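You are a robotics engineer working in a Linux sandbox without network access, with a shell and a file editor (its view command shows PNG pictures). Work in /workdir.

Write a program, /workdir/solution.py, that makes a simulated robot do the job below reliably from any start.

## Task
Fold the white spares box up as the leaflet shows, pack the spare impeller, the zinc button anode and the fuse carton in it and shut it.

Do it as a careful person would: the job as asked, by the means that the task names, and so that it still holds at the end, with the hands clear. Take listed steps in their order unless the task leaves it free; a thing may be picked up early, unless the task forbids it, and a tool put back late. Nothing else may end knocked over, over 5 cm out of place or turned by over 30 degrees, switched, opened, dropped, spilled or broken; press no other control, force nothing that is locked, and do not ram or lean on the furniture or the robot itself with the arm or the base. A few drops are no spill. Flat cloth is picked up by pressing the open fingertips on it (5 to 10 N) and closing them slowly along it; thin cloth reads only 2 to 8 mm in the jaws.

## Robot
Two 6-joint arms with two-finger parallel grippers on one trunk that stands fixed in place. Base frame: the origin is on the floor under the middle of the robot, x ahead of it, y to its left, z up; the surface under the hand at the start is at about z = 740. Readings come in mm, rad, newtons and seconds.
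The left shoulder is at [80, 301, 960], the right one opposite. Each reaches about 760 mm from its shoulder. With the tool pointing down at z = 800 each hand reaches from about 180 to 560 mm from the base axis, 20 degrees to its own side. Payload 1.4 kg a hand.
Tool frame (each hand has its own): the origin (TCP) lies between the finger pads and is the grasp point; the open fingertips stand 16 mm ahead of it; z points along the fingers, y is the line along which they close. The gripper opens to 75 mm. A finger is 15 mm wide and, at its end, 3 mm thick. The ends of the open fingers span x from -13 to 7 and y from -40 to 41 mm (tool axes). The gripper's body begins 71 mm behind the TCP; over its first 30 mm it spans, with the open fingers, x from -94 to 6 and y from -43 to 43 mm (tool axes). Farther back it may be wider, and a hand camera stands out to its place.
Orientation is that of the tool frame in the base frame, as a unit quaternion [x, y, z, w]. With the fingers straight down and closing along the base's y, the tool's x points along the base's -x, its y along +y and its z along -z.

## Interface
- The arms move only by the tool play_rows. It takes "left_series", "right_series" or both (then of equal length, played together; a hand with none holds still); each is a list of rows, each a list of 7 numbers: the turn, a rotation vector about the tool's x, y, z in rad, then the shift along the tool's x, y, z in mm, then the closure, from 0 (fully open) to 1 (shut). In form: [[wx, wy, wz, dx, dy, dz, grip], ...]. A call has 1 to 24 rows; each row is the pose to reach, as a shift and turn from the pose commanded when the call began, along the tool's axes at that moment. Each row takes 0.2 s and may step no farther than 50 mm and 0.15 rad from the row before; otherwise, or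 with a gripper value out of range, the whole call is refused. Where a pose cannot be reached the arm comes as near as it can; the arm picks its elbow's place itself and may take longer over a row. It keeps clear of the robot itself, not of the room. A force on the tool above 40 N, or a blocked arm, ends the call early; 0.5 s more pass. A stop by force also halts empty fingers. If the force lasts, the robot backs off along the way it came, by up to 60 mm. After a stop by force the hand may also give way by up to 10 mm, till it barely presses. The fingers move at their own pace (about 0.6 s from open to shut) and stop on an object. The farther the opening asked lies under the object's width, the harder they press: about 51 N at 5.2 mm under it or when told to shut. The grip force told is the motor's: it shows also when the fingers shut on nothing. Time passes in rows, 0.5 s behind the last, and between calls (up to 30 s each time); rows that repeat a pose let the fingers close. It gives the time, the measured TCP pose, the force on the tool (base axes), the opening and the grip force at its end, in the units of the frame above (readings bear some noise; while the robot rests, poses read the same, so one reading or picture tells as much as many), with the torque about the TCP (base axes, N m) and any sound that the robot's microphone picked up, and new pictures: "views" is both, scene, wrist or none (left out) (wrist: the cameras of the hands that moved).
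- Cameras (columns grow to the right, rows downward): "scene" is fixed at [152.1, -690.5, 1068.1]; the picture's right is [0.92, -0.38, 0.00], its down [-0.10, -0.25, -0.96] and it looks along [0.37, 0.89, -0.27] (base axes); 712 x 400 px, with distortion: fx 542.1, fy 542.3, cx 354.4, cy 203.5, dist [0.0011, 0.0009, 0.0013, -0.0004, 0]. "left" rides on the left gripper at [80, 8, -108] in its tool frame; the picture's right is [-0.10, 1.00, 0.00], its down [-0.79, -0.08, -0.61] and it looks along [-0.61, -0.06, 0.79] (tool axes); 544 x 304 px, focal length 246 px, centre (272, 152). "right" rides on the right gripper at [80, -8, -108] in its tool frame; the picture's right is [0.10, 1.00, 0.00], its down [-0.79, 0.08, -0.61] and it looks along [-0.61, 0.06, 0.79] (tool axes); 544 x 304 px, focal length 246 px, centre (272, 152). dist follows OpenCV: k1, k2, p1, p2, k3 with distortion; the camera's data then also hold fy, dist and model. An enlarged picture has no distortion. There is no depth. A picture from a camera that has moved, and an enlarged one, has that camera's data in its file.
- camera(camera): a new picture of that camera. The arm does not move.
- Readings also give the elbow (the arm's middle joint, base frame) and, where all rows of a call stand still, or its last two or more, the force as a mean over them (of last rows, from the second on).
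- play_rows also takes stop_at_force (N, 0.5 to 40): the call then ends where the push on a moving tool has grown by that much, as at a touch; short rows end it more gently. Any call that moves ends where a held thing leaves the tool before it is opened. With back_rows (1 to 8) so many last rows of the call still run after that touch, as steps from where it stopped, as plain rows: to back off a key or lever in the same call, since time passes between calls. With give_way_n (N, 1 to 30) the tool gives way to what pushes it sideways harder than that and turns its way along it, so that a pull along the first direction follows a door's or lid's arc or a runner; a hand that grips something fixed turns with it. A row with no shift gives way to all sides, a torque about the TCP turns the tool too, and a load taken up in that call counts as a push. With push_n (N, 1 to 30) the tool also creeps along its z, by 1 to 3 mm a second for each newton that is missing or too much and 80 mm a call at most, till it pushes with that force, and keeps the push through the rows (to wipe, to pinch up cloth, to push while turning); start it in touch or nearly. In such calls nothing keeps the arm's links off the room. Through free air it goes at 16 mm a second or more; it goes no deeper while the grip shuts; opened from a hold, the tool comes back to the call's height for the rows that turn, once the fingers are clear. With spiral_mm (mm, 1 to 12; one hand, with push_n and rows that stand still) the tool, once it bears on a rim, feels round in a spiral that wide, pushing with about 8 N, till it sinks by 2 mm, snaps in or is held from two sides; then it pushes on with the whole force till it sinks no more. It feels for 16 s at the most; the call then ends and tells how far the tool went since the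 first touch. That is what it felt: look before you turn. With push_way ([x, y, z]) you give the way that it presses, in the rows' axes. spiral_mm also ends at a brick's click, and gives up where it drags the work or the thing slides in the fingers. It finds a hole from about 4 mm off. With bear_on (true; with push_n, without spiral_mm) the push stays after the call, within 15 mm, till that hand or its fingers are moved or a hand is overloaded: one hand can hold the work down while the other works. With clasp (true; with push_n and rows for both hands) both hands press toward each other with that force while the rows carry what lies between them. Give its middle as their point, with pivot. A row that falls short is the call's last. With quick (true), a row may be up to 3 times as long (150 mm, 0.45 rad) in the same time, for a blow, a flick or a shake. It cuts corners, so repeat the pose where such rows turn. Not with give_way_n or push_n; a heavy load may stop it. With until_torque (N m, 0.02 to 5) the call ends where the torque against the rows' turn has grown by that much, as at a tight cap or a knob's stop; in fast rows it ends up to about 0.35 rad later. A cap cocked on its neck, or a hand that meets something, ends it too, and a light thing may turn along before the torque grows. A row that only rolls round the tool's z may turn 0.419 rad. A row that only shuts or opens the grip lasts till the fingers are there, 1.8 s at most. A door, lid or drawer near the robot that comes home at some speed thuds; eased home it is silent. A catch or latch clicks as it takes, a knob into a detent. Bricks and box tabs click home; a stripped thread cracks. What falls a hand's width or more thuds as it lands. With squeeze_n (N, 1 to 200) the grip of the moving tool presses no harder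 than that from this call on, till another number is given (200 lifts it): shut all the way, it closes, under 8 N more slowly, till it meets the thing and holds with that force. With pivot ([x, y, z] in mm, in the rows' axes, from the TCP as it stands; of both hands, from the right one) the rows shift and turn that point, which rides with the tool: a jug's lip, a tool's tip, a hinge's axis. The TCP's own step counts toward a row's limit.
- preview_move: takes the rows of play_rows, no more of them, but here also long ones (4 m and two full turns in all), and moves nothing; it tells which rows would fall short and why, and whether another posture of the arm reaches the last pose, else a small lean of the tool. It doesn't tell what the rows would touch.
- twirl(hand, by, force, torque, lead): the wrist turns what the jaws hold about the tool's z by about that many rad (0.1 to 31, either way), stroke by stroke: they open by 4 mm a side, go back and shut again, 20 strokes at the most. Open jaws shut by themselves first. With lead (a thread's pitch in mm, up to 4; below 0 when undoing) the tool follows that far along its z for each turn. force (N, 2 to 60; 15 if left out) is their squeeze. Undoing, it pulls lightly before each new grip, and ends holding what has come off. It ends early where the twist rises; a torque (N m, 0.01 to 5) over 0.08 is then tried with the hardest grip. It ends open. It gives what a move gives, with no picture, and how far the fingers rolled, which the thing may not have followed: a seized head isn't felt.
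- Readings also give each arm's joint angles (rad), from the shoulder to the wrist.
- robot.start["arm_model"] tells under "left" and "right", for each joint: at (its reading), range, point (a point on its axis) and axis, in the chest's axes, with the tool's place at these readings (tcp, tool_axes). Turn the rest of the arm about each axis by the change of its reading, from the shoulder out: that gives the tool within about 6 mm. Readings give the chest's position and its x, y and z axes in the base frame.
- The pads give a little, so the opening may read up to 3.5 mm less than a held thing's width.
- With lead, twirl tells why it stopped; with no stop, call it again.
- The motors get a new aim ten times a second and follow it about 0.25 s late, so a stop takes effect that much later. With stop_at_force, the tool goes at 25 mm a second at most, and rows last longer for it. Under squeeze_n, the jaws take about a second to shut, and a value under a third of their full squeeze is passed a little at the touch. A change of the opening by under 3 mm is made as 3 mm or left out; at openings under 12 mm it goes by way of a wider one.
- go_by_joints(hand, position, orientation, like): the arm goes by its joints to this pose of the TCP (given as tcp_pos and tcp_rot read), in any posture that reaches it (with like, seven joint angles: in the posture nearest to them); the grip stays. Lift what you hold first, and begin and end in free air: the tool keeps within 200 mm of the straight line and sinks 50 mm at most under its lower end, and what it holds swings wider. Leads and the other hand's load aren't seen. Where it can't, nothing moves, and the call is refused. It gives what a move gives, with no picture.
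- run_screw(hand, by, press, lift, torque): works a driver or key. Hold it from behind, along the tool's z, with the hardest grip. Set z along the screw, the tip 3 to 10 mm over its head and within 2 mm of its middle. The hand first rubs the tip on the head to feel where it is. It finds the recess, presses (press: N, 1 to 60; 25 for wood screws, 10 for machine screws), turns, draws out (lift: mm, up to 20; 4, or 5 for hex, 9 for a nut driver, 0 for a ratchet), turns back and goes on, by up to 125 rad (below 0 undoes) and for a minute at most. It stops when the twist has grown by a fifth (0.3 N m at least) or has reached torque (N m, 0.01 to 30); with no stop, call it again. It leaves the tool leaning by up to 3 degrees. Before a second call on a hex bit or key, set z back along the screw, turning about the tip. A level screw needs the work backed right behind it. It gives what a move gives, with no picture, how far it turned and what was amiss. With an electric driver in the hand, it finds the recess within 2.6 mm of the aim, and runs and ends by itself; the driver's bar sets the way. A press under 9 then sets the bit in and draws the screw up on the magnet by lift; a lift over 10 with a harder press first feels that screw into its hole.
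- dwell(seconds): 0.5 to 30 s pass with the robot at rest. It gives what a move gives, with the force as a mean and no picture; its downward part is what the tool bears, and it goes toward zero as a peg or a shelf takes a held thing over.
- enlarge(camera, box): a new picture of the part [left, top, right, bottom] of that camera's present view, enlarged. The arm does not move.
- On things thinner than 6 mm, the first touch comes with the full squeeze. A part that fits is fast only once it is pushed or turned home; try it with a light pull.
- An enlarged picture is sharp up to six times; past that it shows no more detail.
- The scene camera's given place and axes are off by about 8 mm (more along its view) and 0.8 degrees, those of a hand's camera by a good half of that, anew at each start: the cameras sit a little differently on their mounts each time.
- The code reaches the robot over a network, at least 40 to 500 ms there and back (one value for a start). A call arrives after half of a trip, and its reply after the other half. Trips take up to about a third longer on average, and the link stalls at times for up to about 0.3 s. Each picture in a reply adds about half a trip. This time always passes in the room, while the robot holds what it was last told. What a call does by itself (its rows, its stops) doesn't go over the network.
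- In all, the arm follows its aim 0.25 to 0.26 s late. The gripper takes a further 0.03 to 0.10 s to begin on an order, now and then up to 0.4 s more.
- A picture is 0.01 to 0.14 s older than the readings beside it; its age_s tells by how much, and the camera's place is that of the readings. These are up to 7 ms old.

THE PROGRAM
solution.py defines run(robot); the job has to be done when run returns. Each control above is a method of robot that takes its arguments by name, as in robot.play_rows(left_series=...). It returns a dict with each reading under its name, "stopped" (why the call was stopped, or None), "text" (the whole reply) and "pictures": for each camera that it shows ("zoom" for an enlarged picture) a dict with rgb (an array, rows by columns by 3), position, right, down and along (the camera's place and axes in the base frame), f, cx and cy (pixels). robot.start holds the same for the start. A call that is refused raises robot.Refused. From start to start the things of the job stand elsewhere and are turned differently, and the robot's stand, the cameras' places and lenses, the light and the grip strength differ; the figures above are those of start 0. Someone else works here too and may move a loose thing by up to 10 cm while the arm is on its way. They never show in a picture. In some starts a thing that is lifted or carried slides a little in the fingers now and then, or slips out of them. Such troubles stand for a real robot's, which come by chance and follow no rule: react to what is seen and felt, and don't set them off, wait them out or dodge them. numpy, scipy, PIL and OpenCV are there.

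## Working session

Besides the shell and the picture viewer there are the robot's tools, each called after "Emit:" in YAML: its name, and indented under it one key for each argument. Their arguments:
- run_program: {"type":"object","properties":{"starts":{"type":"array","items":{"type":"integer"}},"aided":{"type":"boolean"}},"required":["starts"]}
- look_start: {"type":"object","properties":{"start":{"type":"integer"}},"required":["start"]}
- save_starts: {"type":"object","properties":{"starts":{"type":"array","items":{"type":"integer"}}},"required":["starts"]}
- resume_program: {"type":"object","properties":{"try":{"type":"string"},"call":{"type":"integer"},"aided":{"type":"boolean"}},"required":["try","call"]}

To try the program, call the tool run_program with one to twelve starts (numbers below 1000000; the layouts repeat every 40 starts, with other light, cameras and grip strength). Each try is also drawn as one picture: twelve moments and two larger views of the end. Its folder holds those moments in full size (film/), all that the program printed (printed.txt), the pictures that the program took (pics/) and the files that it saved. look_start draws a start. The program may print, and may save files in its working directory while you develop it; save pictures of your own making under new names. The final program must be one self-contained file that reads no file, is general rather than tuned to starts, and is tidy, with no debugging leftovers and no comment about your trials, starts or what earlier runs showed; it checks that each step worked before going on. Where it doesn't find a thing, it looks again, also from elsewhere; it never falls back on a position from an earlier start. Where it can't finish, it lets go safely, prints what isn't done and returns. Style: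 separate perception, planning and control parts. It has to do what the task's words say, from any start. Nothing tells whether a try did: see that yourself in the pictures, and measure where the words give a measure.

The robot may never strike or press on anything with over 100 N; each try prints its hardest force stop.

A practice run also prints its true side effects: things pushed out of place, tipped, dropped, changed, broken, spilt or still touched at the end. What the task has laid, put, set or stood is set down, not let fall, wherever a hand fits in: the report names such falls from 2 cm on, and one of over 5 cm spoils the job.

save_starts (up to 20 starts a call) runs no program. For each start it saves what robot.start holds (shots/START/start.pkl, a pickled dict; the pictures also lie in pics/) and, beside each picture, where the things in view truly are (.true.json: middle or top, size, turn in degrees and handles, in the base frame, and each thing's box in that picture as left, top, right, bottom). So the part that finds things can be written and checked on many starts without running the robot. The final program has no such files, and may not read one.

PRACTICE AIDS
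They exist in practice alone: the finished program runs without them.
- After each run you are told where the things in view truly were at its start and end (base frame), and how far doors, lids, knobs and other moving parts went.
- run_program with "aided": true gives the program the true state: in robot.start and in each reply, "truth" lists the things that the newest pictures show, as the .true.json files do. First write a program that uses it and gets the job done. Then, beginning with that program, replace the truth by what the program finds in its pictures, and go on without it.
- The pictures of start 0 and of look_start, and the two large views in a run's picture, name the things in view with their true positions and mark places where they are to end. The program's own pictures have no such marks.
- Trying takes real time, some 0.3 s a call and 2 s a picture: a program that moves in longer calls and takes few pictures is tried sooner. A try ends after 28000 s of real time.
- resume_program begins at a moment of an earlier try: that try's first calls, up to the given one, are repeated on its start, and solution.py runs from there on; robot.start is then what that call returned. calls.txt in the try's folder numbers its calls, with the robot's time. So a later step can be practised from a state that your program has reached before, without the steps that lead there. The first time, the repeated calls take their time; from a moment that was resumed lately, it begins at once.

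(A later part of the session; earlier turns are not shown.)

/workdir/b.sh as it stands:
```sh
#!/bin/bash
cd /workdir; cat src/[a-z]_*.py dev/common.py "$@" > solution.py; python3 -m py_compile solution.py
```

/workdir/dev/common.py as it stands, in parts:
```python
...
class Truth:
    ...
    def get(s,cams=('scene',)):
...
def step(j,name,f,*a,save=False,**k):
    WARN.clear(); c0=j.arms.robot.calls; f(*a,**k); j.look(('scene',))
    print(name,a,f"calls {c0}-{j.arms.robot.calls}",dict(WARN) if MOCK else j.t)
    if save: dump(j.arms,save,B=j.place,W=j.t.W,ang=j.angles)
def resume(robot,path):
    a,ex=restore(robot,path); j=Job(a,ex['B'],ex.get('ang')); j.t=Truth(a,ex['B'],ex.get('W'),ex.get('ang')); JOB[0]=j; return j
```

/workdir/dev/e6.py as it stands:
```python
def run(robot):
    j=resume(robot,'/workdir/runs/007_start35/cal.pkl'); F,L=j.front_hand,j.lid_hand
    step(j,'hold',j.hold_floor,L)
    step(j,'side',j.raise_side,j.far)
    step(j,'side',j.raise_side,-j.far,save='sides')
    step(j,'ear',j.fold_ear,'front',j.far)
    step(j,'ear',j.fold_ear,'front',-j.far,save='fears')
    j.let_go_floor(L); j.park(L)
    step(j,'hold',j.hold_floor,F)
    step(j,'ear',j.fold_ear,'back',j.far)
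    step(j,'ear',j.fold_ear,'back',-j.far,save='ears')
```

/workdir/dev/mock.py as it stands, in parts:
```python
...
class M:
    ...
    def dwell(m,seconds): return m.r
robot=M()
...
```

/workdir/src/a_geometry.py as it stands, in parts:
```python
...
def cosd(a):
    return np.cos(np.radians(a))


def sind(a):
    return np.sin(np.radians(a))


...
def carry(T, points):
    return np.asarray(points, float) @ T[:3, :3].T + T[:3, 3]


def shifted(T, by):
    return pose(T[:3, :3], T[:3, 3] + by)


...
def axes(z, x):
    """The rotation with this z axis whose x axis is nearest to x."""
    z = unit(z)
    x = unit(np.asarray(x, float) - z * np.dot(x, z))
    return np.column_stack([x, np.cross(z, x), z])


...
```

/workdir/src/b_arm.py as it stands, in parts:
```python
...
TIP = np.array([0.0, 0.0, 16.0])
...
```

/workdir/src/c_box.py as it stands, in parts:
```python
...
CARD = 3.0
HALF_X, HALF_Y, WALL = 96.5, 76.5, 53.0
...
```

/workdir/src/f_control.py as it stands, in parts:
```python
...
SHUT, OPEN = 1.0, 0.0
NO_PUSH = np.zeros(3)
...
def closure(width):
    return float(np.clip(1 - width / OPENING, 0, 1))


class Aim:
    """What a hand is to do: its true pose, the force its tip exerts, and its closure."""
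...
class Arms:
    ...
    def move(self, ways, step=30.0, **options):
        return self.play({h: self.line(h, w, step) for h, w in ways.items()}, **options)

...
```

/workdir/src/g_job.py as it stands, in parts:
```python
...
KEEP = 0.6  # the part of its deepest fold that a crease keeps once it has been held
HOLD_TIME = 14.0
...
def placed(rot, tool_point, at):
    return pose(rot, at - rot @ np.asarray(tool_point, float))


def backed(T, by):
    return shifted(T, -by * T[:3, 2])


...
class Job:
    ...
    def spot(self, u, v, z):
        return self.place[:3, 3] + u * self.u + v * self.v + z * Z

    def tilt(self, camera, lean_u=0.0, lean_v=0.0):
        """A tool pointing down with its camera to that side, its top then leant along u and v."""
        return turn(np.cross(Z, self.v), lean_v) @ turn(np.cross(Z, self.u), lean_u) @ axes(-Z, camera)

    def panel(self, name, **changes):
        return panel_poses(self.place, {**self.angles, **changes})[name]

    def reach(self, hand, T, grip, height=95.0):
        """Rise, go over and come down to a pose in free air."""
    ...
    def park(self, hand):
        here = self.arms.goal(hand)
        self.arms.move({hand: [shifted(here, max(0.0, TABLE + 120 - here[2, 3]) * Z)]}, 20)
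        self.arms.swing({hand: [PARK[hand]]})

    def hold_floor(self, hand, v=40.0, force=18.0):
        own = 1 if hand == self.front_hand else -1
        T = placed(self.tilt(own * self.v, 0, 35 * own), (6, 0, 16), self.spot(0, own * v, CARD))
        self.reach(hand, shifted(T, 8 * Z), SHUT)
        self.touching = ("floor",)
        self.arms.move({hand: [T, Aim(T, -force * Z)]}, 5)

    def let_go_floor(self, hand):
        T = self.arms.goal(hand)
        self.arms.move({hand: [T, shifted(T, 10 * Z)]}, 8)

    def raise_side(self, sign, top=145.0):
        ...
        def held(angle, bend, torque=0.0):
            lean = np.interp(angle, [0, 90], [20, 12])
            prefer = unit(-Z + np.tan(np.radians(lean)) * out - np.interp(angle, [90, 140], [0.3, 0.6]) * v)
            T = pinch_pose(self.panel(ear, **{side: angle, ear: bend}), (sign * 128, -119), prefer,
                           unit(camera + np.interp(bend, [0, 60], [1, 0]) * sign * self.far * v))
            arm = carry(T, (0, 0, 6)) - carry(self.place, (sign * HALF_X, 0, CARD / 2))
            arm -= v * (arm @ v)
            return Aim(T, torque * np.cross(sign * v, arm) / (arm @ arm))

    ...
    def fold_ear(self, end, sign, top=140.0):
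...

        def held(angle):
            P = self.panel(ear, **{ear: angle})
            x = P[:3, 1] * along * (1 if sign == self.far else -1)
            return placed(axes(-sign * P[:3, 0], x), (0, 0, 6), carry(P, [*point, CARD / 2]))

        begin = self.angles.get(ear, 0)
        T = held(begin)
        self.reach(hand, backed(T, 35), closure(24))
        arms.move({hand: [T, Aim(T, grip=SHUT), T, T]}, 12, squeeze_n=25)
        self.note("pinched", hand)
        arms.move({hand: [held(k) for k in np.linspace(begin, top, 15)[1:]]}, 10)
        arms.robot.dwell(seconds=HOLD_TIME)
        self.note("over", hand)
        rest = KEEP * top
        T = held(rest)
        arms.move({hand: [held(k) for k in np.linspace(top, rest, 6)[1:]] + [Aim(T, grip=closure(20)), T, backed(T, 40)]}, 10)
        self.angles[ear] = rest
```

View /tmp/m.png

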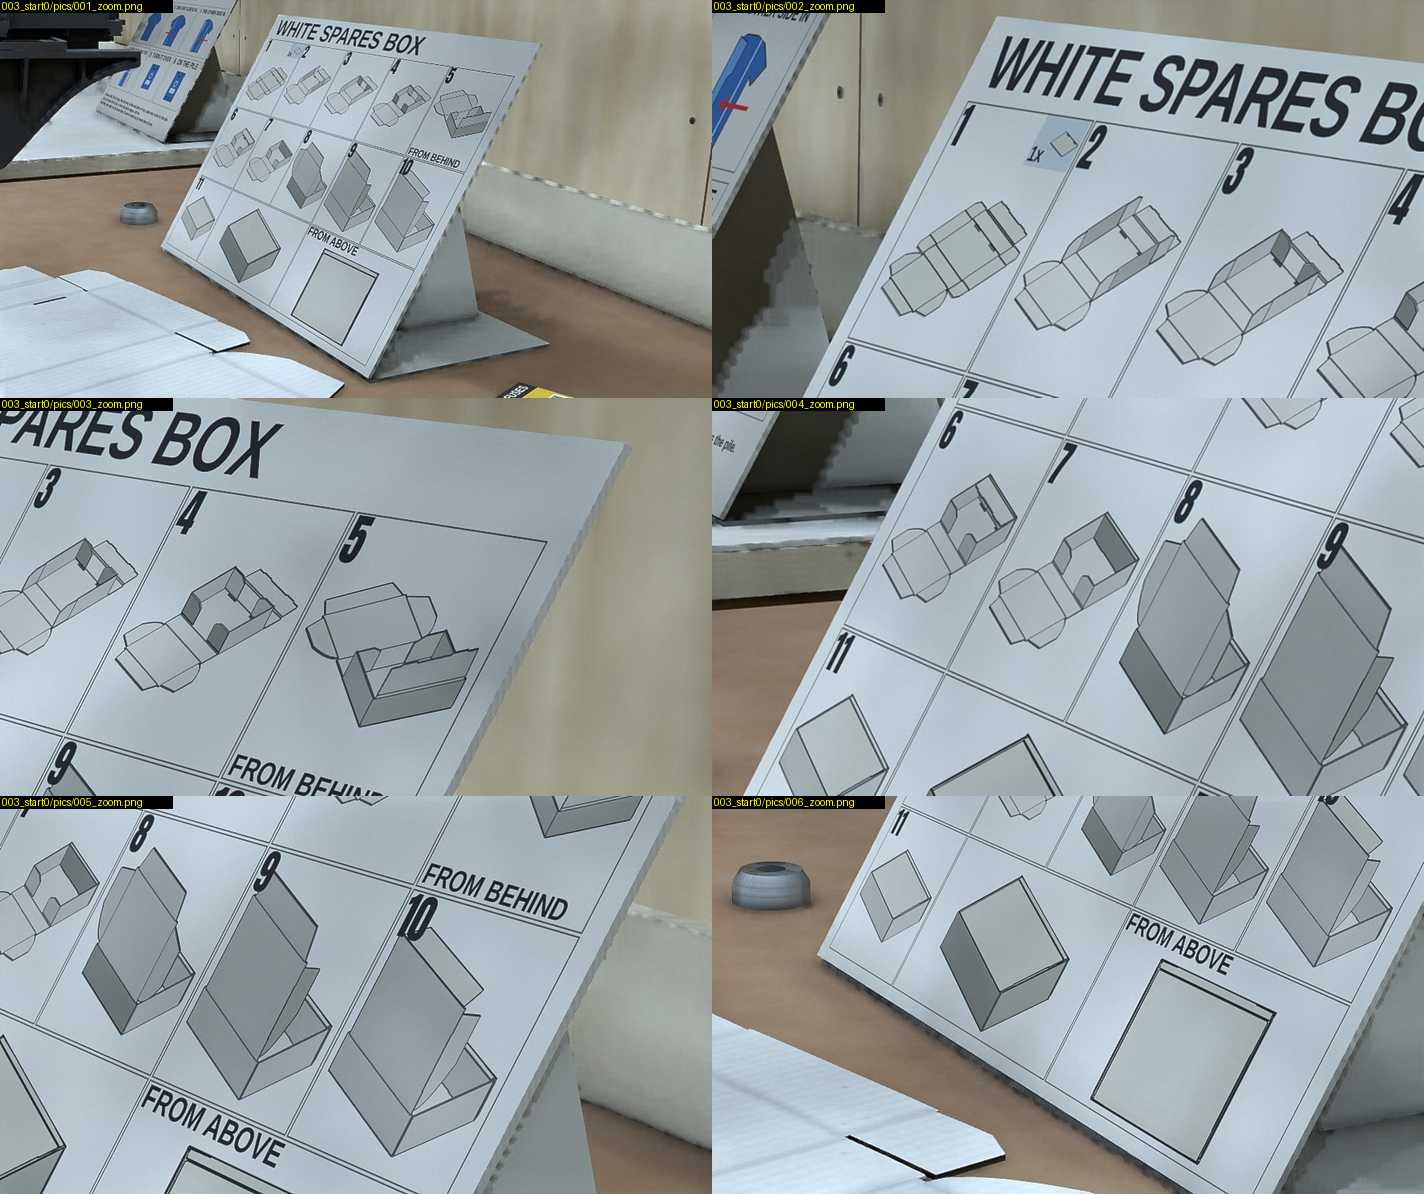

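```bash
cd /workdir && ./b.sh dev/e6.py && python3 dev/mock.py 35
```

```text
hold ('right',) calls 48-52 {}
side (-1,) calls 52-65 {}
side (1,) calls 65-79 {'table': (-3, 'l', 78)}
DUMP sides 79
ear ('front', -1) calls 79-88 {'hands': (-7, 'l', 88)}
ear ('front', 1) calls 88-96 {'room': (3, 'l', 92), 'hands': (-12, 'l', 96)}
DUMP fears 96
hold ('left',) calls 100-104 {}
ear ('back', -1) calls 104-112 {'hands': (-8, 'r', 109)}
ear ('back', 1) calls 112-120 {'room': (-34, 'r', 114), 'hands': (-13, 'r', 117)}
DUMP ears 120
```

```bash
cd /workdir && python3 - <<'E'
import re
s=open('src/g_job.py').read()
s=s.replace("np.interp(angle, [90, 140], [0.3, 0.6]) * v)","0.3 * v)")
old=s[s.index("        def held(angle):\n            P = self.panel(ear, **{ear: angle})"):]
new='''        def held(angle):
            P = self.panel(ear, **{ear: max(angle, 0 if sign == self.far else 25)})
            x = P[:3, 1] * along * (1 if sign == self.far else -1)
            return placed(axes(-sign * P[:3, 0], x), (0, 0, 6), carry(self.panel(ear, **{ear: angle}), [*point, CARD / 2]))

        begin = self.angles.get(ear, 0)
        self.reach(hand, backed(held(begin), 35), closure(34))
        T = held(max(begin, 30))
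        arms.move({hand: [held(begin), Aim(T, grip=closure(12)), T, Aim(T, grip=SHUT), T, T]}, 12, squeeze_n=25)
        self.note("pinched", hand)
        arms.move({hand: [held(k) for k in np.linspace(max(begin, 30), top, 12)[1:]]}, 10)
        arms.robot.dwell(seconds=HOLD_TIME)
        self.note("over", hand)
        rest = KEEP * top
        T = held(rest)
        arms.move({hand: [held(k) for k in np.linspace(top, rest, 6)[1:]] + [Aim(T, grip=closure(20)), T, backed(T, 40)]}, 10)
        self.angles[ear] = rest
'''
s=s.replace(old,new)
s=s.replace('self.touching = ("floor",)','self.touching = ("floor", "front", "back")')
open('src/g_job.py','w').write(s)
E
cat > dev/e6.py <<'E'
def run(robot):
    j=resume(robot,'/workdir/runs/007_start35/cal.pkl'); F,L=j.front_hand,j.lid_hand
    step(j,'hold',j.hold_floor,L,50)
    step(j,'side',j.raise_side,j.far)
    step(j,'side',j.raise_side,-j.far,save='sides')
    j.let_go_floor(L)
    step(j,'hold',j.hold_floor,L,105)
    step(j,'ear',j.fold_ear,'front',j.far)
    step(j,'ear',j.fold_ear,'front',-j.far,save='fears')
    j.let_go_floor(L); j.park(L)
    step(j,'hold',j.hold_floor,F,115)
    step(j,'ear',j.fold_ear,'back',j.far)
    step(j,'ear',j.fold_ear,'back',-j.far,save='ears')
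E
./b.sh dev/e6.py && python3 dev/mock.py 35
```

```text
hold ('right', 50) calls 48-52 {}
side (-1,) calls 52-65 {}
side (1,) calls 65-79 {}
DUMP sides 79
hold ('right', 105) calls 80-84 {}
ear ('front', -1) calls 84-92 {}
ear ('front', 1) calls 92-99 {'hands': (0, 'l', 99)}
DUMP fears 99
hold ('left', 115) calls 103-107 {}
ear ('back', -1) calls 107-114 {}
ear ('back', 1) calls 114-121 {'hands': (2, 'r', 119)}
DUMP ears 121
```

Emit:
resume_program:
  try: "007_start35"
  call: 47
  aided: true

```text
start 35: the program ran to its end; ended at 401 s after 97 calls; force stops 0; side effects: spares box front is still touched; picture: runs/020_start35/film.png
truly, at the start (base frame, mm): white spares box middle [354.0, 55.0, 741.0], turned -178.0 degrees; spare impeller middle [314.0, 360.0, 751.0], turned 137.0 degrees; white spares box inside top [354.0, 53.0, 743.0], turned -178.0 degrees; zinc button anode middle [408.0, 293.0, 750.0], turned 128.0 degrees; fuse carton middle [422.0, -425.0, 750.0], turned 141.0 degrees; white spares box right back ear middle [234.0, -52.0, 741.0], turned to 0.0 degrees (shut 90.0, open 0.0); white spares box right lid wing middle [248.0, -153.0, 741.0], turned to 0.0 degrees (shut 90.0, open 0.0); white spares box back wall middle [357.0, -48.0, 741.0], turned to -0.0 degrees (shut 90.0, open 0.0); white spares box lid middle [361.0, -146.0, 741.0], turned to 0.0 degrees (shut 90.0, open 0.0); white spares box right side middle [231.0, 51.0, 741.0], turned to -0.0 degrees (shut 90.0, open 0.0); white spares box inner wall middle [348.0, 217.0, 741.0], turned to -0.0 degrees (shut 90.0, open 0.0); white spares box wall top middle [349.0, 188.0, 741.0], turned to -0.0 degrees (shut 90.0, open 0.0); white spares box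 front wall middle [350.0, 158.0, 741.0], turned to -0.0 degrees (shut 90.0, open 0.0); white spares box right front ear middle [227.0, 153.0, 741.0], turned to -0.0 degrees (shut 90.0, open 0.0); white spares box lid flap middle [364.0, -240.0, 741.0], turned to 0.0 degrees (shut 90.0, open 0.0); white spares box left back ear middle [480.0, -43.0, 741.0], turned to 0.0 degrees (shut 90.0, open 0.0)
truly, at the end (base frame, mm): white spares box middle [360.0, 53.0, 742.0], turned 179.0 degrees; spare impeller middle [314.0, 360.0, 751.0], turned 137.0 degrees; white spares box inside top [360.0, 51.0, 743.0], turned 179.0 degrees; fuse carton middle [422.0, -425.0, 750.0], turned 141.0 degrees; white spares box wall top middle [362.0, 186.0, 741.0], turned to 0.5 degrees (shut 90.0, open 0.0); white spares box front wall middle [362.0, 156.0, 741.0], turned to 0.2 degrees (shut 90.0, open 0.0); white spares box inner wall middle [363.0, 216.0, 742.0], turned to 0.2 degrees (shut 90.0, open 0.0); white spares box right back ear middle [286.0, -22.0, 773.0], turned to 83.1 degrees (shut 90.0, open 0.0); white spares box right front ear middle [289.0, 131.0, 773.0], turned to 83.2 degrees (shut 90.0, open 0.0); white spares box left front ear middle [432.0, 129.0, 772.0], turned to 83.1 degrees (shut 90.0, open 0.0); white spares box right side middle [259.0, 55.0, 768.0], turned to 80.2 degrees (shut 90.0, open 0.0); white spares box back wall middle [358.0, -50.0, 742.0], turned to -0.4 degrees (shut 90.0, open 0.0); white spares box left back ear middle [430.0, -25.0, 772.0], turned to 83.2 degrees (shut 90.0, open 0.0); white spares box left side middle [460.0, 52.0, 768.0], turned to 82.5 degrees (shut 90.0, open 0.0); white spares box right lid wing middle [244.0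, -149.0, 742.0], turned to 0.0 degrees (shut 90.0, open 0.0); white spares box lid middle [357.0, -148.0, 742.0], turned to 0.0 degrees (shut 90.0, open 0.0)
truly, parts that move: white spares box right back ear turns from 90 (shut) to 0 (open) degrees: 0 at the start, -10.8 to 139.4 on the way, 83.1 at the end; white spares box right lid wing turns from 90 (shut) to 0 (open) degrees: 0 at the start, 0 to 0 on the way, 0 at the end; white spares box back wall turns from 90 (shut) to 0 (open) degrees: -0 at the start, -1 to 1.5 on the way, -0.4 at the end; white spares box lid turns from 90 (shut) to 0 (open) degrees: 0 at the start, -0.1 to 0.2 on the way, 0 at the end; white spares box right side turns from 90 (shut) to 0 (open) degrees: -0 at the start, -0 to 139.9 on the way, 80.2 at the end; white spares box inner wall turns from 90 (shut) to 0 (open) degrees: -0 at the start, -0 to 0.3 on the way, 0.2 at the end; white spares box wall top turns from 90 (shut) to 0 (open) degrees: -0 at the start, -0 to 0.5 on the way, 0.5 at the end; white spares box front wall turns from 90 (shut) to 0 (open) degrees: -0 at the start, -0.1 to 0.6 on the way, 0.2 at the end
hold ('right', 50) calls 48-53 [354 41 -178.8 t0] 
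  pinched l [130.5  92.4  32.5] e[-0.7  1.  -0.4] F[ 0.4 -0.5 -1.2] w2.4 [354 40 -178.9 t0] fE-=59
  straight l [ 90.  129.7  27.8] e[-12.   13.5   4.9] F[-3.6 -2.  -3.6] w3.5 [354 40 -178.8 t0] fE-=6 side-=85
  over l [ 79.6 125.2  20.1] e[-2.9 12.1 -1.3] F[-0.2 -4.1 -7.4] w4.1 [354 40 -178.8 t0] bE-=-12 fE-=-7 side-=141
side (-1,) calls 53-70 [354 40 -179.1 t0] backE-=-1 frontE-=4 side-=84
  pinched l [-132.9   90.9   31.9] e[-1.4 -0.5 -1.1] F[-0.   0.7 -0.5] w2.4 [354 40 -179.0 t0] fE+=59
  straight l [-92.  117.6  24.6] e[10.3  1.4  1.7] F[ 4.2 -0.7  1.2] w2.7 [358 40 179.4 t1] fE+=-5 side+=83
  over l [-72.5 115.4  18.7] e[10.2  2.3 -2.9] F[ 4.1 -1.1 -2.2] w2.7 [361 39 178.5 t0] bE+=-11 fE+=-10 side+=140
side (1,) calls 70-88 [361 39 178.5 t0] backE+=-1 backE-=-1 frontE-=4? side+=81 side-=84
DUMP sides 88
hold ('right', 105) calls 89-94 [361 39 178.5 t0] backE+=-1 backE-=-1 frontE-=4? side+=81 side-=84?
  pinched l [ 78.2 111.6  32.6] e[-0.4  2.  -0.5] F[-0.2  0.  -0.2] w2.4 [361 39 178.5 t0] fE-=30
  over l [73.2 42.1 33.2] e[ 0.5  1.  -0.6] F[0.1 0.2 1.1] w2.4 [361 39 178.5 t0] fE-=140
ear ('front', -1) calls 94-105 [361 39 178.5 t0] backE+=-1 backE-=-1 frontE-=83 side+=81 side-=84
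  pinched l [-79.9 107.9  34.3] e[ 0.4 -1.7  0.5] F[ 0.   0.1 -0.1] w2.4 [361 39 178.5 t0] fE+=30
  over l [-75.3  42.8  34.8] e[-0.9  1.7  0. ] F[ 0.1 -0.1 -0.1] w2.4 [361 39 178.5 t0] fE+=140
ear ('front', 1) calls 105-115 [361 39 178.5 t0] backE+=-1 backE-=-1 frontE+=83 frontE-=83? side+=81 side-=84?
DUMP fears 115
hold ('left', 115) calls 119-124 [361 39 178.5 t0] backE+=-1 backE-=-1 frontE+=83 frontE-=83 side+=81 side-=84
  pinched r [  82.2 -108.3   33.8] e[3.4 1.4 0.6] F[-0.1 -0.1 -0.4] w2.4 [361 39 178.5 t1] bE-=30
  over r [ 76.  -42.4  32.4] e[ 3.2 -1.2 -1.4] F[-0.2  0.2  1. ] w2.4 [361 39 178.5 t0] bE-=140
ear ('back', -1) calls 124-134 [361 39 178.5 t0] backE+=-1 backE-=83 frontE+=83 frontE-=83 side+=81 side-=82
  pinched r [ -79.6 -110.5   31.9] e[ 1.  -0.8 -2. ] F[-0.6 -0.5  1.7] w2.4 [360 39 178.3 t0] bE+=30
  over r [-73.  -38.8  33.3] e[ 1.7  2.5 -1.6] F[-0.1 -0.4  0.4] w2.4 [360 39 178.3 t0] bE+=139
ear ('back', 1) calls 134-144 [360 39 178.3 t0] backE+=83 backE-=83 frontE+=83 frontE-=83 side+=80 side-=82
DUMP ears 144
```

```bash
cd /workdir; ls runs/020_start35 runs/020_start35/film; python3 -c "
from PIL import Image; print(Image.open('runs/020_start35/film.png').size)"
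```

```text
runs/020_start35:
calls.txt
ears.pkl
fears.pkl
film
film.png
pics
printed.txt
sides.pkl
solution.py

runs/020_start35/film:
00_96s.png
01_109s.png
02_119s.png
03_143s.png
04_179s.png
05_220s.png
06_236s.png
07_275s.png
08_309s.png
09_347s.png
10_367s.png
11_401s.png
(1280, 1000)
```

View /workdir/runs/020_start35/film.png

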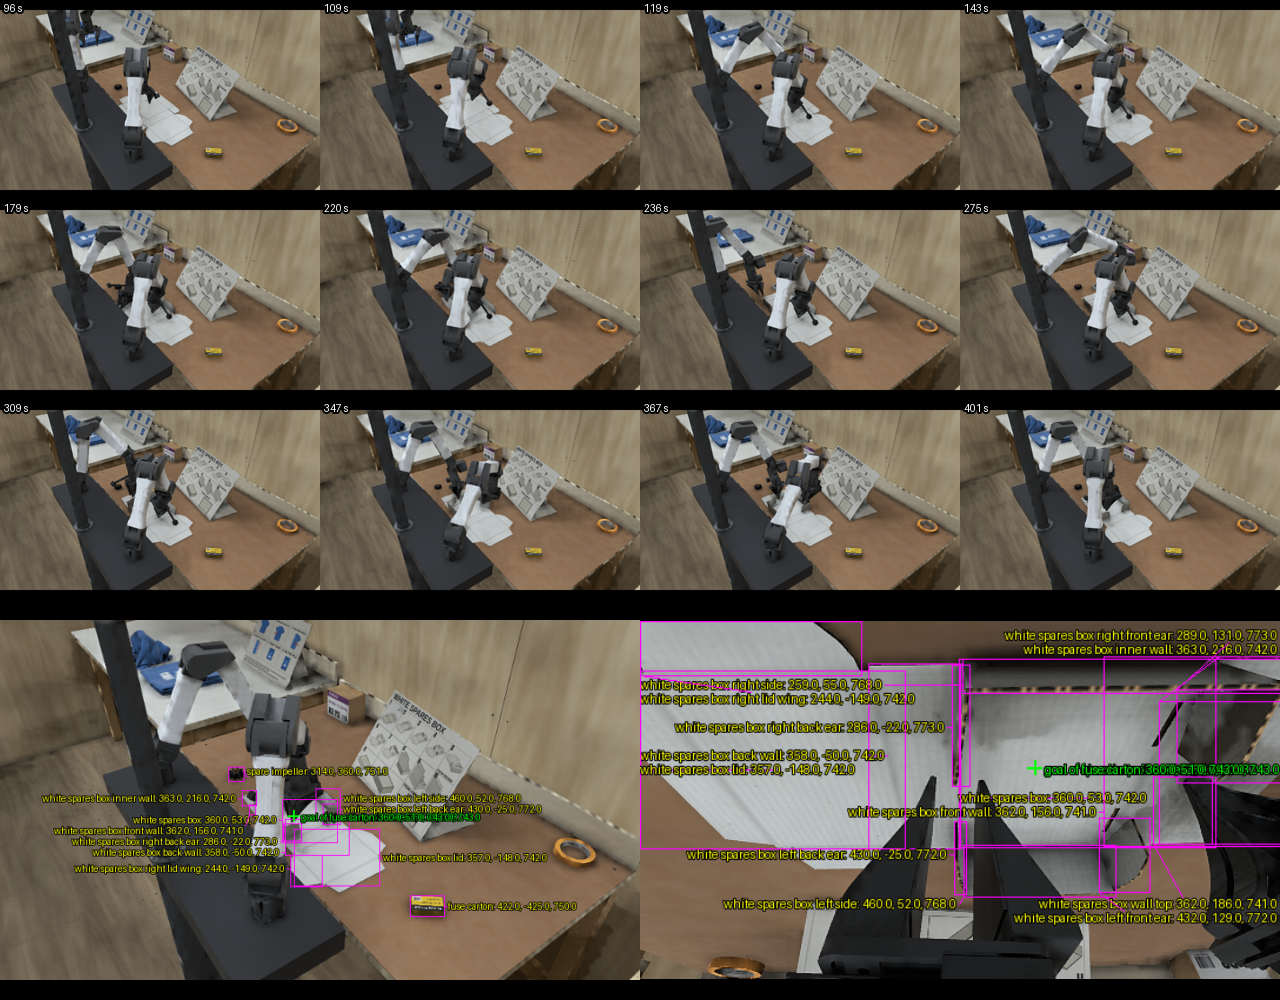

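```bash
cd /workdir && cat >> src/g_job.py <<'E'

    def pad(self, out, radius, angle, lean, width=40.0, finger=1, hinge=(HALF_Y, 0.0)):
        """The pose with one fingertip on an arc about an end wall's crease: the outer (1) or inner (-1) finger."""
        rot = self.tilt(-self.u, 0, lean * out)
        tip = (0, finger * (width / 2 + (finger < 0) * 3) * np.sign(rot[:, 1] @ self.v) * out, 16)
        return placed(rot, tip, self.spot(0, out * (hinge[0] + radius * cosd(angle)), hinge[1] + radius * sind(angle)))

    def pry(self, hand, out, length, force, top):
        """Lift a flat end of the blank by the friction of a pad on its edge, and get the pad under it."""
        arms, d = self.arms, out * self.v
        start = self.pad(out, length + 9, 0, 8)
        self.reach(hand, shifted(start, 10 * Z), closure(40))
        arms.move({hand: [shifted(start, 3 * Z), Aim(start, -2 * Z), Aim(self.pad(out, length, 0, 8), -2 * Z - d),
                          Aim(self.pad(out, length - 2, 0, 8), -2 * Z - force * d)]}, 5)
        self.note("pressed", hand)
        arms.move({hand: [Aim(self.pad(out, length - 3, k, 8 - k / 2), -force * (cosd(k) * d + sind(k) * Z)
                              + 0.3 * force * min(0.08 * k, 1) * (cosd(k) * Z - sind(k) * d))
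                          for k in np.linspace(0, top, 9)[1:]]}, 4)
        self.note("lifted", hand)
        arms.move({hand: [self.pad(out, length, top, 8 - top / 2), self.pad(out, length + 14, top, 0),
                          shifted(self.pad(out, length + 14, 0, 25), 10 * Z)]}, 8)
        self.note("left", hand)
        arms.move({hand: [shifted(self.pad(out, r, 0, 30), 1.5 * Z) for r in (length + 12, length - 6)]}, 5)
E
cat > dev/e7.py <<'E'
def run(robot):
    j=resume(robot,'/workdir/runs/020_start35/ears.pkl'); F,L=j.front_hand,j.lid_hand; a=j.arms
    j.let_go_floor(F); j.park(F)
    step(j,'hold',j.hold_floor,L,35)
    j.touching=('inner','front','top')
    step(j,'pry',j.pry,F,1,111.5,7,24)
    def up():
        a.move({F:[j.pad(1,r,k,30) for r,k in((104,4),(102,10),(100,20),(99,35),(98,50))]},6); j.note('50',F)
        a.move({F:[j.pad(1,97,k,30) for k in(60,70,80)]},6); j.note('80',F)
        a.move({F:[j.pad(1,97,k,30) for k in(90,)]},6); j.note('90',F)
    step(j,'up',up,save='up')
    def over():
        for k in range(105,200,15):
            a.move({F:[j.pad(1,46,k,30,hinge=(76.5,54.5))]},6); j.note(k,F)
    step(j,'over',over)
E
./b.sh dev/e7.py && python3 dev/mock.py 35
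```

```text
hold ('right', 35) calls 149-153 {}
pry ('left', 1, 111.5, 7, 24) calls 153-159 {}
up () calls 159-162 {}
DUMP up 162
over () calls 162-169 {'hands': (-14, 'l', 167)}
```

```bash
cd /workdir && sed -i 's/def hold_floor(self, hand, v=40.0, force=18.0):/def hold_floor(self, hand, v=40.0, lean=35.0, force=18.0):/; s/self.tilt(own \* self.v, 0, 35 \* own)/self.tilt(own * self.v, 0, lean * own)/' src/g_job.py && sed -i "s/j.hold_floor,L,35)/j.hold_floor,L,58,41)/" dev/e7.py && ./b.sh dev/e7.py && python3 dev/mock.py 35
```

```text
hold ('right', 58, 41) calls 149-153 {}
pry ('left', 1, 111.5, 7, 24) calls 153-159 {}
up () calls 159-162 {}
DUMP up 162
over () calls 162-169 {}
```

Emit:
resume_program:
  try: "020_start35"
  call: 144
  aided: true

```text
start 35: the program ran to its end; ended at 460 s after 42 calls; force stops 0; side effects: spares box is still touched; picture: runs/021_start35/film.png
truly, at the start (base frame, mm): white spares box middle [354.0, 55.0, 741.0], turned -178.0 degrees; spare impeller middle [314.0, 360.0, 751.0], turned 137.0 degrees; white spares box inside top [354.0, 53.0, 743.0], turned -178.0 degrees; zinc button anode middle [408.0, 293.0, 750.0], turned 128.0 degrees; fuse carton middle [422.0, -425.0, 750.0], turned 141.0 degrees; white spares box right back ear middle [234.0, -52.0, 741.0], turned to 0.0 degrees (shut 90.0, open 0.0); white spares box right lid wing middle [248.0, -153.0, 741.0], turned to 0.0 degrees (shut 90.0, open 0.0); white spares box back wall middle [357.0, -48.0, 741.0], turned to -0.0 degrees (shut 90.0, open 0.0); white spares box lid middle [361.0, -146.0, 741.0], turned to 0.0 degrees (shut 90.0, open 0.0); white spares box right side middle [231.0, 51.0, 741.0], turned to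 -0.0 degrees (shut 90.0, open 0.0); white spares box inner wall middle [348.0, 217.0, 741.0], turned to -0.0 degrees (shut 90.0, open 0.0); white spares box wall top middle [349.0, 188.0, 741.0], turned to -0.0 degrees (shut 90.0, open 0.0); white spares box front wall middle [350.0, 158.0, 741.0], turned to -0.0 degrees (shut 90.0, open 0.0); white spares box right front ear middle [227.0, 153.0, 741.0], turned to -0.0 degrees (shut 90.0, open 0.0); white spares box lid flap middle [364.0, -240.0, 741.0], turned to 0.0 degrees (shut 90.0, open 0.0); white spares box left back ear middle [480.0, -43.0, 741.0], turned to 0.0 degrees (shut 90.0, open 0.0)
truly, at the end (base frame, mm): white spares box middle [360.0, 52.0, 741.0], turned 179.0 degrees; spare impeller middle [314.0, 360.0, 751.0], turned 137.0 degrees; white spares box inside top [360.0, 51.0, 743.0], turned 179.0 degrees; zinc button anode middle [443.0, 370.0, 750.0], turned 125.0 degrees; fuse carton middle [422.0, -425.0, 750.0], turned 141.0 degrees; white spares box back wall middle [358.0, -51.0, 741.0], turned to 0.2 degrees (shut 90.0, open 0.0); white spares box right back ear middle [286.0, -23.0, 773.0], turned to 83.1 degrees (shut 90.0, open 0.0); white spares box left back ear middle [430.0, -25.0, 772.0], turned to 83.2 degrees (shut 90.0, open 0.0); white spares box right front ear middle [289.0, 130.0, 773.0], turned to 83.2 degrees (shut 90.0, open 0.0); white spares box left front ear middle [432.0, 128.0, 772.0], turned to 83.0 degrees (shut 90.0, open 0.0); white spares box front wall middle [362.0, 156.0, 742.0], turned to 0.2 degrees (shut 90.0, open 0.0); white spares box right side middle [259.0, 54.0, 768.0], turned to 80.2 degrees (shut 90.0, open 0.0); white spares box left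 side middle [460.0, 51.0, 768.0], turned to 82.5 degrees (shut 90.0, open 0.0); white spares box wall top middle [362.0, 186.0, 742.0], turned to -0.3 degrees (shut 90.0, open 0.0); white spares box lid middle [356.0, -149.0, 742.0], turned to -0.2 degrees (shut 90.0, open 0.0); white spares box inner wall middle [363.0, 215.0, 742.0], turned to -0.2 degrees (shut 90.0, open 0.0)
truly, parts that move: white spares box right back ear turns from 90 (shut) to 0 (open) degrees: 0 at the start, 0 to 83.1 on the way, 83.1 at the end; white spares box right lid wing turns from 90 (shut) to 0 (open) degrees: 0 at the start, 0 to 0 on the way, 0 at the end; white spares box back wall turns from 90 (shut) to 0 (open) degrees: -0 at the start, -1 to 1.5 on the way, 0.2 at the end; white spares box lid turns from 90 (shut) to 0 (open) degrees: 0 at the start, -0.2 to 0.2 on the way, -0.2 at the end; white spares box right side turns from 90 (shut) to 0 (open) degrees: -0 at the start, -0 to 139.9 on the way, 80.2 at the end; white spares box inner wall turns from 90 (shut) to 0 (open) degrees: -0 at the start, -0.2 to 11.5 on the way, -0.2 at the end; white spares box wall top turns from 90 (shut) to 0 (open) degrees: -0 at the start, -0.3 to 12.5 on the way, -0.3 at the end; white spares box front wall turns from 90 (shut) to 0 (open) degrees: -0 at the start, -0.1 to 13.5 on the way, 0.2 at the end
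hold ('right', 58, 41) calls 149-154 [360 39 178.3 t0] backE+=83 backE-=83 frontE+=83 frontE-=83? side+=80 side-=82
  pressed l [ -1.2 164.    2.8] e[-1.  -2.2  0. ] F[ 0.1 -7.  -2.3] w40.8 [360 39 178.3 t0] 
  lifted l [ -1.1 151.9  44.2] e[-0.9 -3.8  1.5] F[ 0.3 -6.5  0.9] w40.8 [360 38 178.3 t0] f=14 inner=12 top=12
  left l [ -2.  184.2  17.7] e[-1.8  0.4 -0.7] F[ 0.2 -0.   0.3] w40.0 [360 38 178.3 t0] 
pry ('left', 1, 111.5, 7, 24) calls 154-164 [360 38 178.3 t0] backE+=83 backE-=83 frontE+=83 frontE-=83 side+=80 side-=82
  50 l [ -0.1 121.8  86.8] e[ 0.  -0.4  1.7] F[-0.   0.2  0.9] w40.0 [360 38 178.3 t0] 
  80 l [  1.8  74.9 107.5] e[ 1.9 -1.2  2. ] F[0.2 0.2 0.3] w40.0 [360 38 178.3 t0] 
  90 l [  0.5  58.8 107.9] e[ 0.6 -0.4  1. ] F[-0.  -0.4 -0.9] w40.0 [360 38 178.3 t0] 
up () calls 164-171 [360 38 178.3 t0] backE+=83 backE-=83 frontE+=83 frontE-=83 side+=80 side-=82
DUMP up 171
  105 l [ -0.2  46.2 108.3] e[-0.  -1.1 -0.6] F[0.1 0.2 0.4] w40.0 [360 38 178.3 t0] 
  120 l [ -0.2  35.7 104.2] e[-0.1 -0.6 -0.1] F[ 0.1 -0.2 -0.1] w40.0 [360 38 178.3 t0] 
  135 l [ 0.4 25.6 97.7] e[ 0.6 -1.1  0.7] F[-0.  -0.3 -0.5] w40.0 [360 38 178.3 t0] 
  150 l [-1.7 20.6 86.2] e[-1.5  1.2 -1.3] F[-0.1 -0.9 -1.5] w40.0 [360 38 178.3 t0] 
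  165 l [-2.5 14.6 76. ] e[-2.3 -0.2 -0.3] F[-0.  -0.4 -1.1] w40.0 [360 38 178.3 t0] 
  180 l [-1.7 12.7 64. ] e[-1.6 -0.6 -0.4] F[ 0.  -0.5 -1.3] w40.0 [360 38 178.3 t0] 
  195 l [-1.4 14.8 52. ] e[-1.3  0.  -0.5] F[ 0.3  0.2 -0.1] w40.0 [360 38 178.3 t0] 
over () calls 171-186 [360 38 178.3 t0] backE+=83 backE-=83 frontE+=83 frontE-=83 side+=80 side-=82
```

```bash
cd /workdir && python3 - <<'E'
s=open('src/g_job.py').read()
s=s[:s.index("    def pry(")]
s+='''    def pry(self, hand, out, length, force, torque):
        """Lift a flat end of the blank by the friction of a pad on its edge."""
        arms, d = self.arms, out * self.v
        start = self.pad(out, length + 9, 0, 8)
        self.reach(hand, shifted(start, 10 * Z), closure(40))
        arms.move({hand: [shifted(start, 3 * Z), Aim(start, -2 * Z), Aim(self.pad(out, length, 0, 8), -2 * Z - d),
                          Aim(self.pad(out, length - 2, 0, 8), -2 * Z - force * d)]}, 5)
        self.note("pressed", hand)

        def lifted(k):
            push = min(force, torque / (length * sind(k)))
            return Aim(self.pad(out, length - np.interp(k, [0, 24, 40], [3, 5, 6]), k, np.interp(k, [0, 12, 24, 40], [8, 3, 3, 12])),
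                       push * (0.15 * Z - d))

        arms.move({hand: [lifted(k) for k in np.arange(3, 40, 3)]}, 5)
        self.note("lifted", hand)
'''
open('src/g_job.py','w').write(s)
E
cat > dev/e7.py <<'E'
def run(robot):
    j=resume(robot,'/workdir/runs/020_start35/ears.pkl'); F,L=j.front_hand,j.lid_hand; a=j.arms
    j.let_go_floor(F); j.park(F)
    step(j,'hold',j.hold_floor,L,58,41)
    j.touching=('inner','front','top')
    step(j,'pry',j.pry,F,1,111.5,7,270)
    def up():
        a.move({F:[Aim(j.pad(1,r,k,l),-2.5*j.v) for r,k,l in((100,45,18),(95,55,20),(92,65,20))]},6); j.note('65',F)
        a.move({F:[Aim(j.pad(1,92,k,20),-2.5*j.v) for k in(75,83)]},6); j.note('83',F)
        a.move({F:[Aim(j.pad(1,92,k,20),-2.5*j.v) for k in(92,)]},6); j.note('92',F)
        a.robot.dwell(seconds=10); j.note('held',F)
        a.move({F:[j.pad(1,95,k,20) for k in(75,60,48)]+[shifted(j.pad(1,95,45,20),50*Z)]},10); j.note('rel',F)
    step(j,'up',up,save='up')
    def over():
        P=lambda r,k,l,**kw: j.pad(1,r,k,l,width=56,finger=-1,**kw)
        a.move({F:[Aim(P(150,50,25),grip=closure(56)),P(130,35,25),P(100,42,25)]},15); j.note('under',F)
        a.move({F:[P(98,k,25) for k in (55,70,85)]},8); j.note('85',F)
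        for k in range(100,200,15):
            a.move({F:[P(44,k,np.interp(k,[100,180],[25,5]),hinge=(76.5,54.5))]},6); j.note(k,F)
    step(j,'over',over,save='over')
E
./b.sh dev/e7.py && python3 dev/mock.py 35
```

```text
hold ('right', 58, 41) calls 149-153 {}
pry ('left', 1, 111.5, 7, 270) calls 153-158 {}
up () calls 158-163 {}
DUMP up 163
over () calls 163-172 {}
DUMP over 172
```

Emit:
resume_program:
  try: "020_start35"
  call: 144
  aided: true

```text
start 35: the program ran to its end; ended at 477 s after 48 calls; force stops 0; side effects: spares box is still touched; spares box inner is still touched; picture: runs/022_start35/film.png
truly, at the start (base frame, mm): white spares box middle [354.0, 55.0, 741.0], turned -178.0 degrees; spare impeller middle [314.0, 360.0, 751.0], turned 137.0 degrees; white spares box inside top [354.0, 53.0, 743.0], turned -178.0 degrees; zinc button anode middle [408.0, 293.0, 750.0], turned 128.0 degrees; fuse carton middle [422.0, -425.0, 750.0], turned 141.0 degrees; white spares box right back ear middle [234.0, -52.0, 741.0], turned to 0.0 degrees (shut 90.0, open 0.0); white spares box right lid wing middle [248.0, -153.0, 741.0], turned to 0.0 degrees (shut 90.0, open 0.0); white spares box back wall middle [357.0, -48.0, 741.0], turned to -0.0 degrees (shut 90.0, open 0.0); white spares box lid middle [361.0, -146.0, 741.0], turned to 0.0 degrees (shut 90.0, open 0.0); white spares box right side middle [231.0, 51.0, 741.0], turned to -0.0 degrees (shut 90.0, open 0.0); white spares box inner wall middle [348.0, 217.0, 741.0], turned to -0.0 degrees (shut 90.0, open 0.0); white spares box wall top middle [349.0, 188.0, 741.0], turned to -0.0 degrees (shut 90.0, open 0.0); white spares box front wall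 middle [350.0, 158.0, 741.0], turned to -0.0 degrees (shut 90.0, open 0.0); white spares box right front ear middle [227.0, 153.0, 741.0], turned to -0.0 degrees (shut 90.0, open 0.0); white spares box lid flap middle [364.0, -240.0, 741.0], turned to 0.0 degrees (shut 90.0, open 0.0); white spares box left back ear middle [480.0, -43.0, 741.0], turned to 0.0 degrees (shut 90.0, open 0.0)
truly, at the end (base frame, mm): white spares box middle [360.0, 53.0, 741.0], turned 179.0 degrees; spare impeller middle [314.0, 360.0, 751.0], turned 137.0 degrees; white spares box inside top [360.0, 51.0, 743.0], turned 179.0 degrees; zinc button anode middle [443.0, 370.0, 750.0], turned 125.0 degrees; fuse carton middle [422.0, -425.0, 750.0], turned 141.0 degrees; white spares box wall top middle [362.0, 123.0, 796.0], turned to 58.0 degrees (shut 90.0, open 0.0); white spares box inner wall middle [361.0, 95.0, 803.0], turned to 17.9 degrees (shut 90.0, open 0.0); white spares box back wall middle [358.0, -51.0, 741.0], turned to 0.1 degrees (shut 90.0, open 0.0); white spares box front wall middle [362.0, 128.0, 768.0], turned to 92.9 degrees (shut 90.0, open 0.0); white spares box right back ear middle [287.0, -23.0, 772.0], turned to 83.0 degrees (shut 90.0, open 0.0); white spares box left back ear middle [431.0, -25.0, 772.0], turned to 83.2 degrees (shut 90.0, open 0.0); white spares box right front ear middle [288.0, 117.0, 772.0], turned to 109.8 degrees (shut 90.0, open 0.0); white spares box left front ear middle [435.0, 114.0, 772.0], turned to 109.8 degrees (shut 90.0, open 0.0); white spares box right side middle [260.0, 54.0, 768.0], turned to 81.4 degrees (shut 90.0, open 0.0); white spares box left side middle [461.0, 51.0, 768.0], turned to 81.4 degrees (shut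 90.0, open 0.0); white spares box lid middle [357.0, -149.0, 742.0], turned to -0.1 degrees (shut 90.0, open 0.0)
truly, parts that move: white spares box right back ear turns from 90 (shut) to 0 (open) degrees: 0 at the start, 0 to 83.1 on the way, 83 at the end; white spares box right lid wing turns from 90 (shut) to 0 (open) degrees: 0 at the start, 0 to 0 on the way, 0 at the end; white spares box back wall turns from 90 (shut) to 0 (open) degrees: -0 at the start, -0.4 to 0.1 on the way, 0.1 at the end; white spares box lid turns from 90 (shut) to 0 (open) degrees: 0 at the start, -0.1 to 0.1 on the way, -0.1 at the end; white spares box right side turns from 90 (shut) to 0 (open) degrees: -0 at the start, -0 to 81.4 on the way, 81.4 at the end; white spares box inner wall turns from 90 (shut) to 0 (open) degrees: -0 at the start, -0 to 17.9 on the way, 17.9 at the end; white spares box wall top turns from 90 (shut) to 0 (open) degrees: -0 at the start, -0 to 58 on the way, 58 at the end; white spares box front wall turns from 90 (shut) to 0 (open) degrees: -0 at the start, -0 to 93.2 on the way, 92.9 at the end
hold ('right', 58, 41) calls 149-154 [360 39 178.3 t0] backE+=83 backE-=83 frontE+=83 frontE-=83 side+=80 side-=82
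  pressed l [ -1.5 164.    3.3] e[-1.3 -2.3  0.6] F[ 0.3 -7.1 -3. ] w40.8 [360 39 178.3 t0] 
  lifted l [ -1.7 138.3  73.9] e[-1.5 -0.7  3.6] F[ 0.5 -3.8  1.2] w40.2 [360 39 178.3 t0] f=29 inner=11 top=12
pry ('left', 1, 111.5, 7, 270) calls 154-162 [360 39 178.3 t0] backE+=83 backE-=83 front=29 frontE+=83 frontE-=83 inner=11 side+=80 side-=82 top=12
  65 l [-1.2 97.1 94.1] e[-1.   0.5  3.9] F[ 0.4 -2.9 -0. ] w40.2 [360 39 178.3 t0] f=59 inner=8 top=9
  83 l [ -2.1  66.5 100.5] e[-1.9 -2.5  2.4] F[ 0.2 -2.3 -0.4] w40.2 [360 38 178.2 t0] f=79 fE+=87 fE-=87 inner=6 top=7
  92 l [ -1.3  50.5 100.1] e[-1.1 -4.   1.4] F[ 0.4 -2.  -0.2] w40.2 [360 38 178.3 t0] f=90 fE+=90 fE-=90 inner=6 top=7
  held l [ -1.3  50.5 100.1] e[-1.1 -4.   1.4] F[ 0.4 -2.  -0.2] w40.2 [361 38 178.3 t0] f=90 fE+=90 fE-=90 inner=6 top=6
  rel l [ -1.5 125.2 125.8] e[-1.4  0.3  1.8] F[0.3 0.4 1.9] w40.0 [360 38 178.3 t0] f=51 inner=1 top=1
up () calls 162-173 [360 38 178.3 t0] backE+=83 backE-=83 front=51 frontE+=83 frontE-=83 inner=1 side+=80 side-=81 top=1
DUMP up 173
  under l [ -2.4 177.2  53.2] e[-2.2 -1.7 -0.6] F[ 0.1 -0.4 -0.3] w55.9 [360 38 178.3 t0] 
  85 l [  0.1 116.5  84.9] e[0.2 3.3 0.4] F[ 0.4 -0.9  0.4] w55.9 [360 38 178.3 t0] f=82 fE+=88 fE-=88
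  100 l [ -0.8 100.   84.7] e[-0.6  3.   0. ] F[ 0.2 -1.3 -1. ] w55.9 [360 38 178.3 t0] f=90 fE+=90 fE-=90 inner=3 top=4
  115 l [-0.8 92.4 83.9] e[-0.6  5.6  0.8] F[-0.3 -1.8 -2.7] w55.9 [360 38 178.3 t0] f=91 fE+=95 fE-=96 inner=8 top=9
  130 l [-1.  84.4 83. ] e[-0.8  6.5  4.1] F[-0.2 -2.1 -3.7] w55.9 [361 38 178.2 t0] f=93 fE+=106 fE-=108 inner=12 top=14
  145 l [-1.3 76.1 78.8] e[-1.1  5.5  6.5] F[ 0.1 -2.2 -4.7] w55.9 [361 38 178.2 t0] f=93 fE+=107 fE-=109 inner=13 top=27
  160 l [-1.3 68.6 71. ] e[-1.1  2.9  6.9] F[ 0.1 -1.3 -4.5] w55.9 [361 38 178.2 t0] f=93 fE+=107 fE-=109 inner=13 top=44
  175 l [-1.1 65.3 65.1] e[-1.   1.8 10.2] F[ 0.1 -1.  -6.2] w55.9 [361 38 178.3 t0] f=93 fE+=108 fE-=109 inner=13 top=56
  190 l [-0.7 64.5 61.4] e[-0.5  0.3 17.3] F[  0.4  -1.5 -11.4] w55.9 [361 38 178.3 t0] f=93 fE+=110 fE-=110 inner=18 top=58
over () calls 173-192 [361 38 178.3 t0] backE+=83 backE-=83 front=93 frontE+=110 frontE-=110 inner=18 side+=81 side-=81 top=58
DUMP over 192
```

```bash
cd /workdir && cat > dev/e8.py <<'E'
def run(robot):
    j=resume(robot,'/workdir/runs/022_start35/over.pkl'); F,L=j.front_hand,j.lid_hand; a=j.arms
    j.touching=('inner','front','top')
    def S(vi,z,vo=81,push=NO_PUSH):
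        return Aim(placed(j.tilt(-j.u),TIP,j.spot(0,(vi+vo)/2,z)),push,closure(vo-vi))
    def down():
        a.move({F:[S(41,54,90,-5*Z)]},4,squeeze_n=40); j.note('drag',F)
        a.move({F:[S(42,48,88,-6*Z)]},4); j.note('drag',F)
        for k in (20,35,50,65,80,90):
            a.move({F:[S(69.8-36*cosd(k)-1.5*sind(k),56-38*sind(k),np.interp(k,[20,60],[83,79]),-6*cosd(k)*Z)]*2},4); j.note(k,F)
        T=S(68,18,78).T
        a.move({F:[Aim(T,grip=SHUT)]*4}); j.note('squeeze',F); print(a.reply['text'])
        a.move({F:[Aim(T,grip=closure(30))]*4}); j.note('open',F)
        a.move({F:[Aim(shifted(T,60*Z),grip=closure(30))]}); j.note('out',F)
    step(j,'down',down,save='down')
E
./b.sh dev/e8.py && python3 dev/mock.py 35
```

```text
down () calls 193-204 {}
DUMP down 204
```

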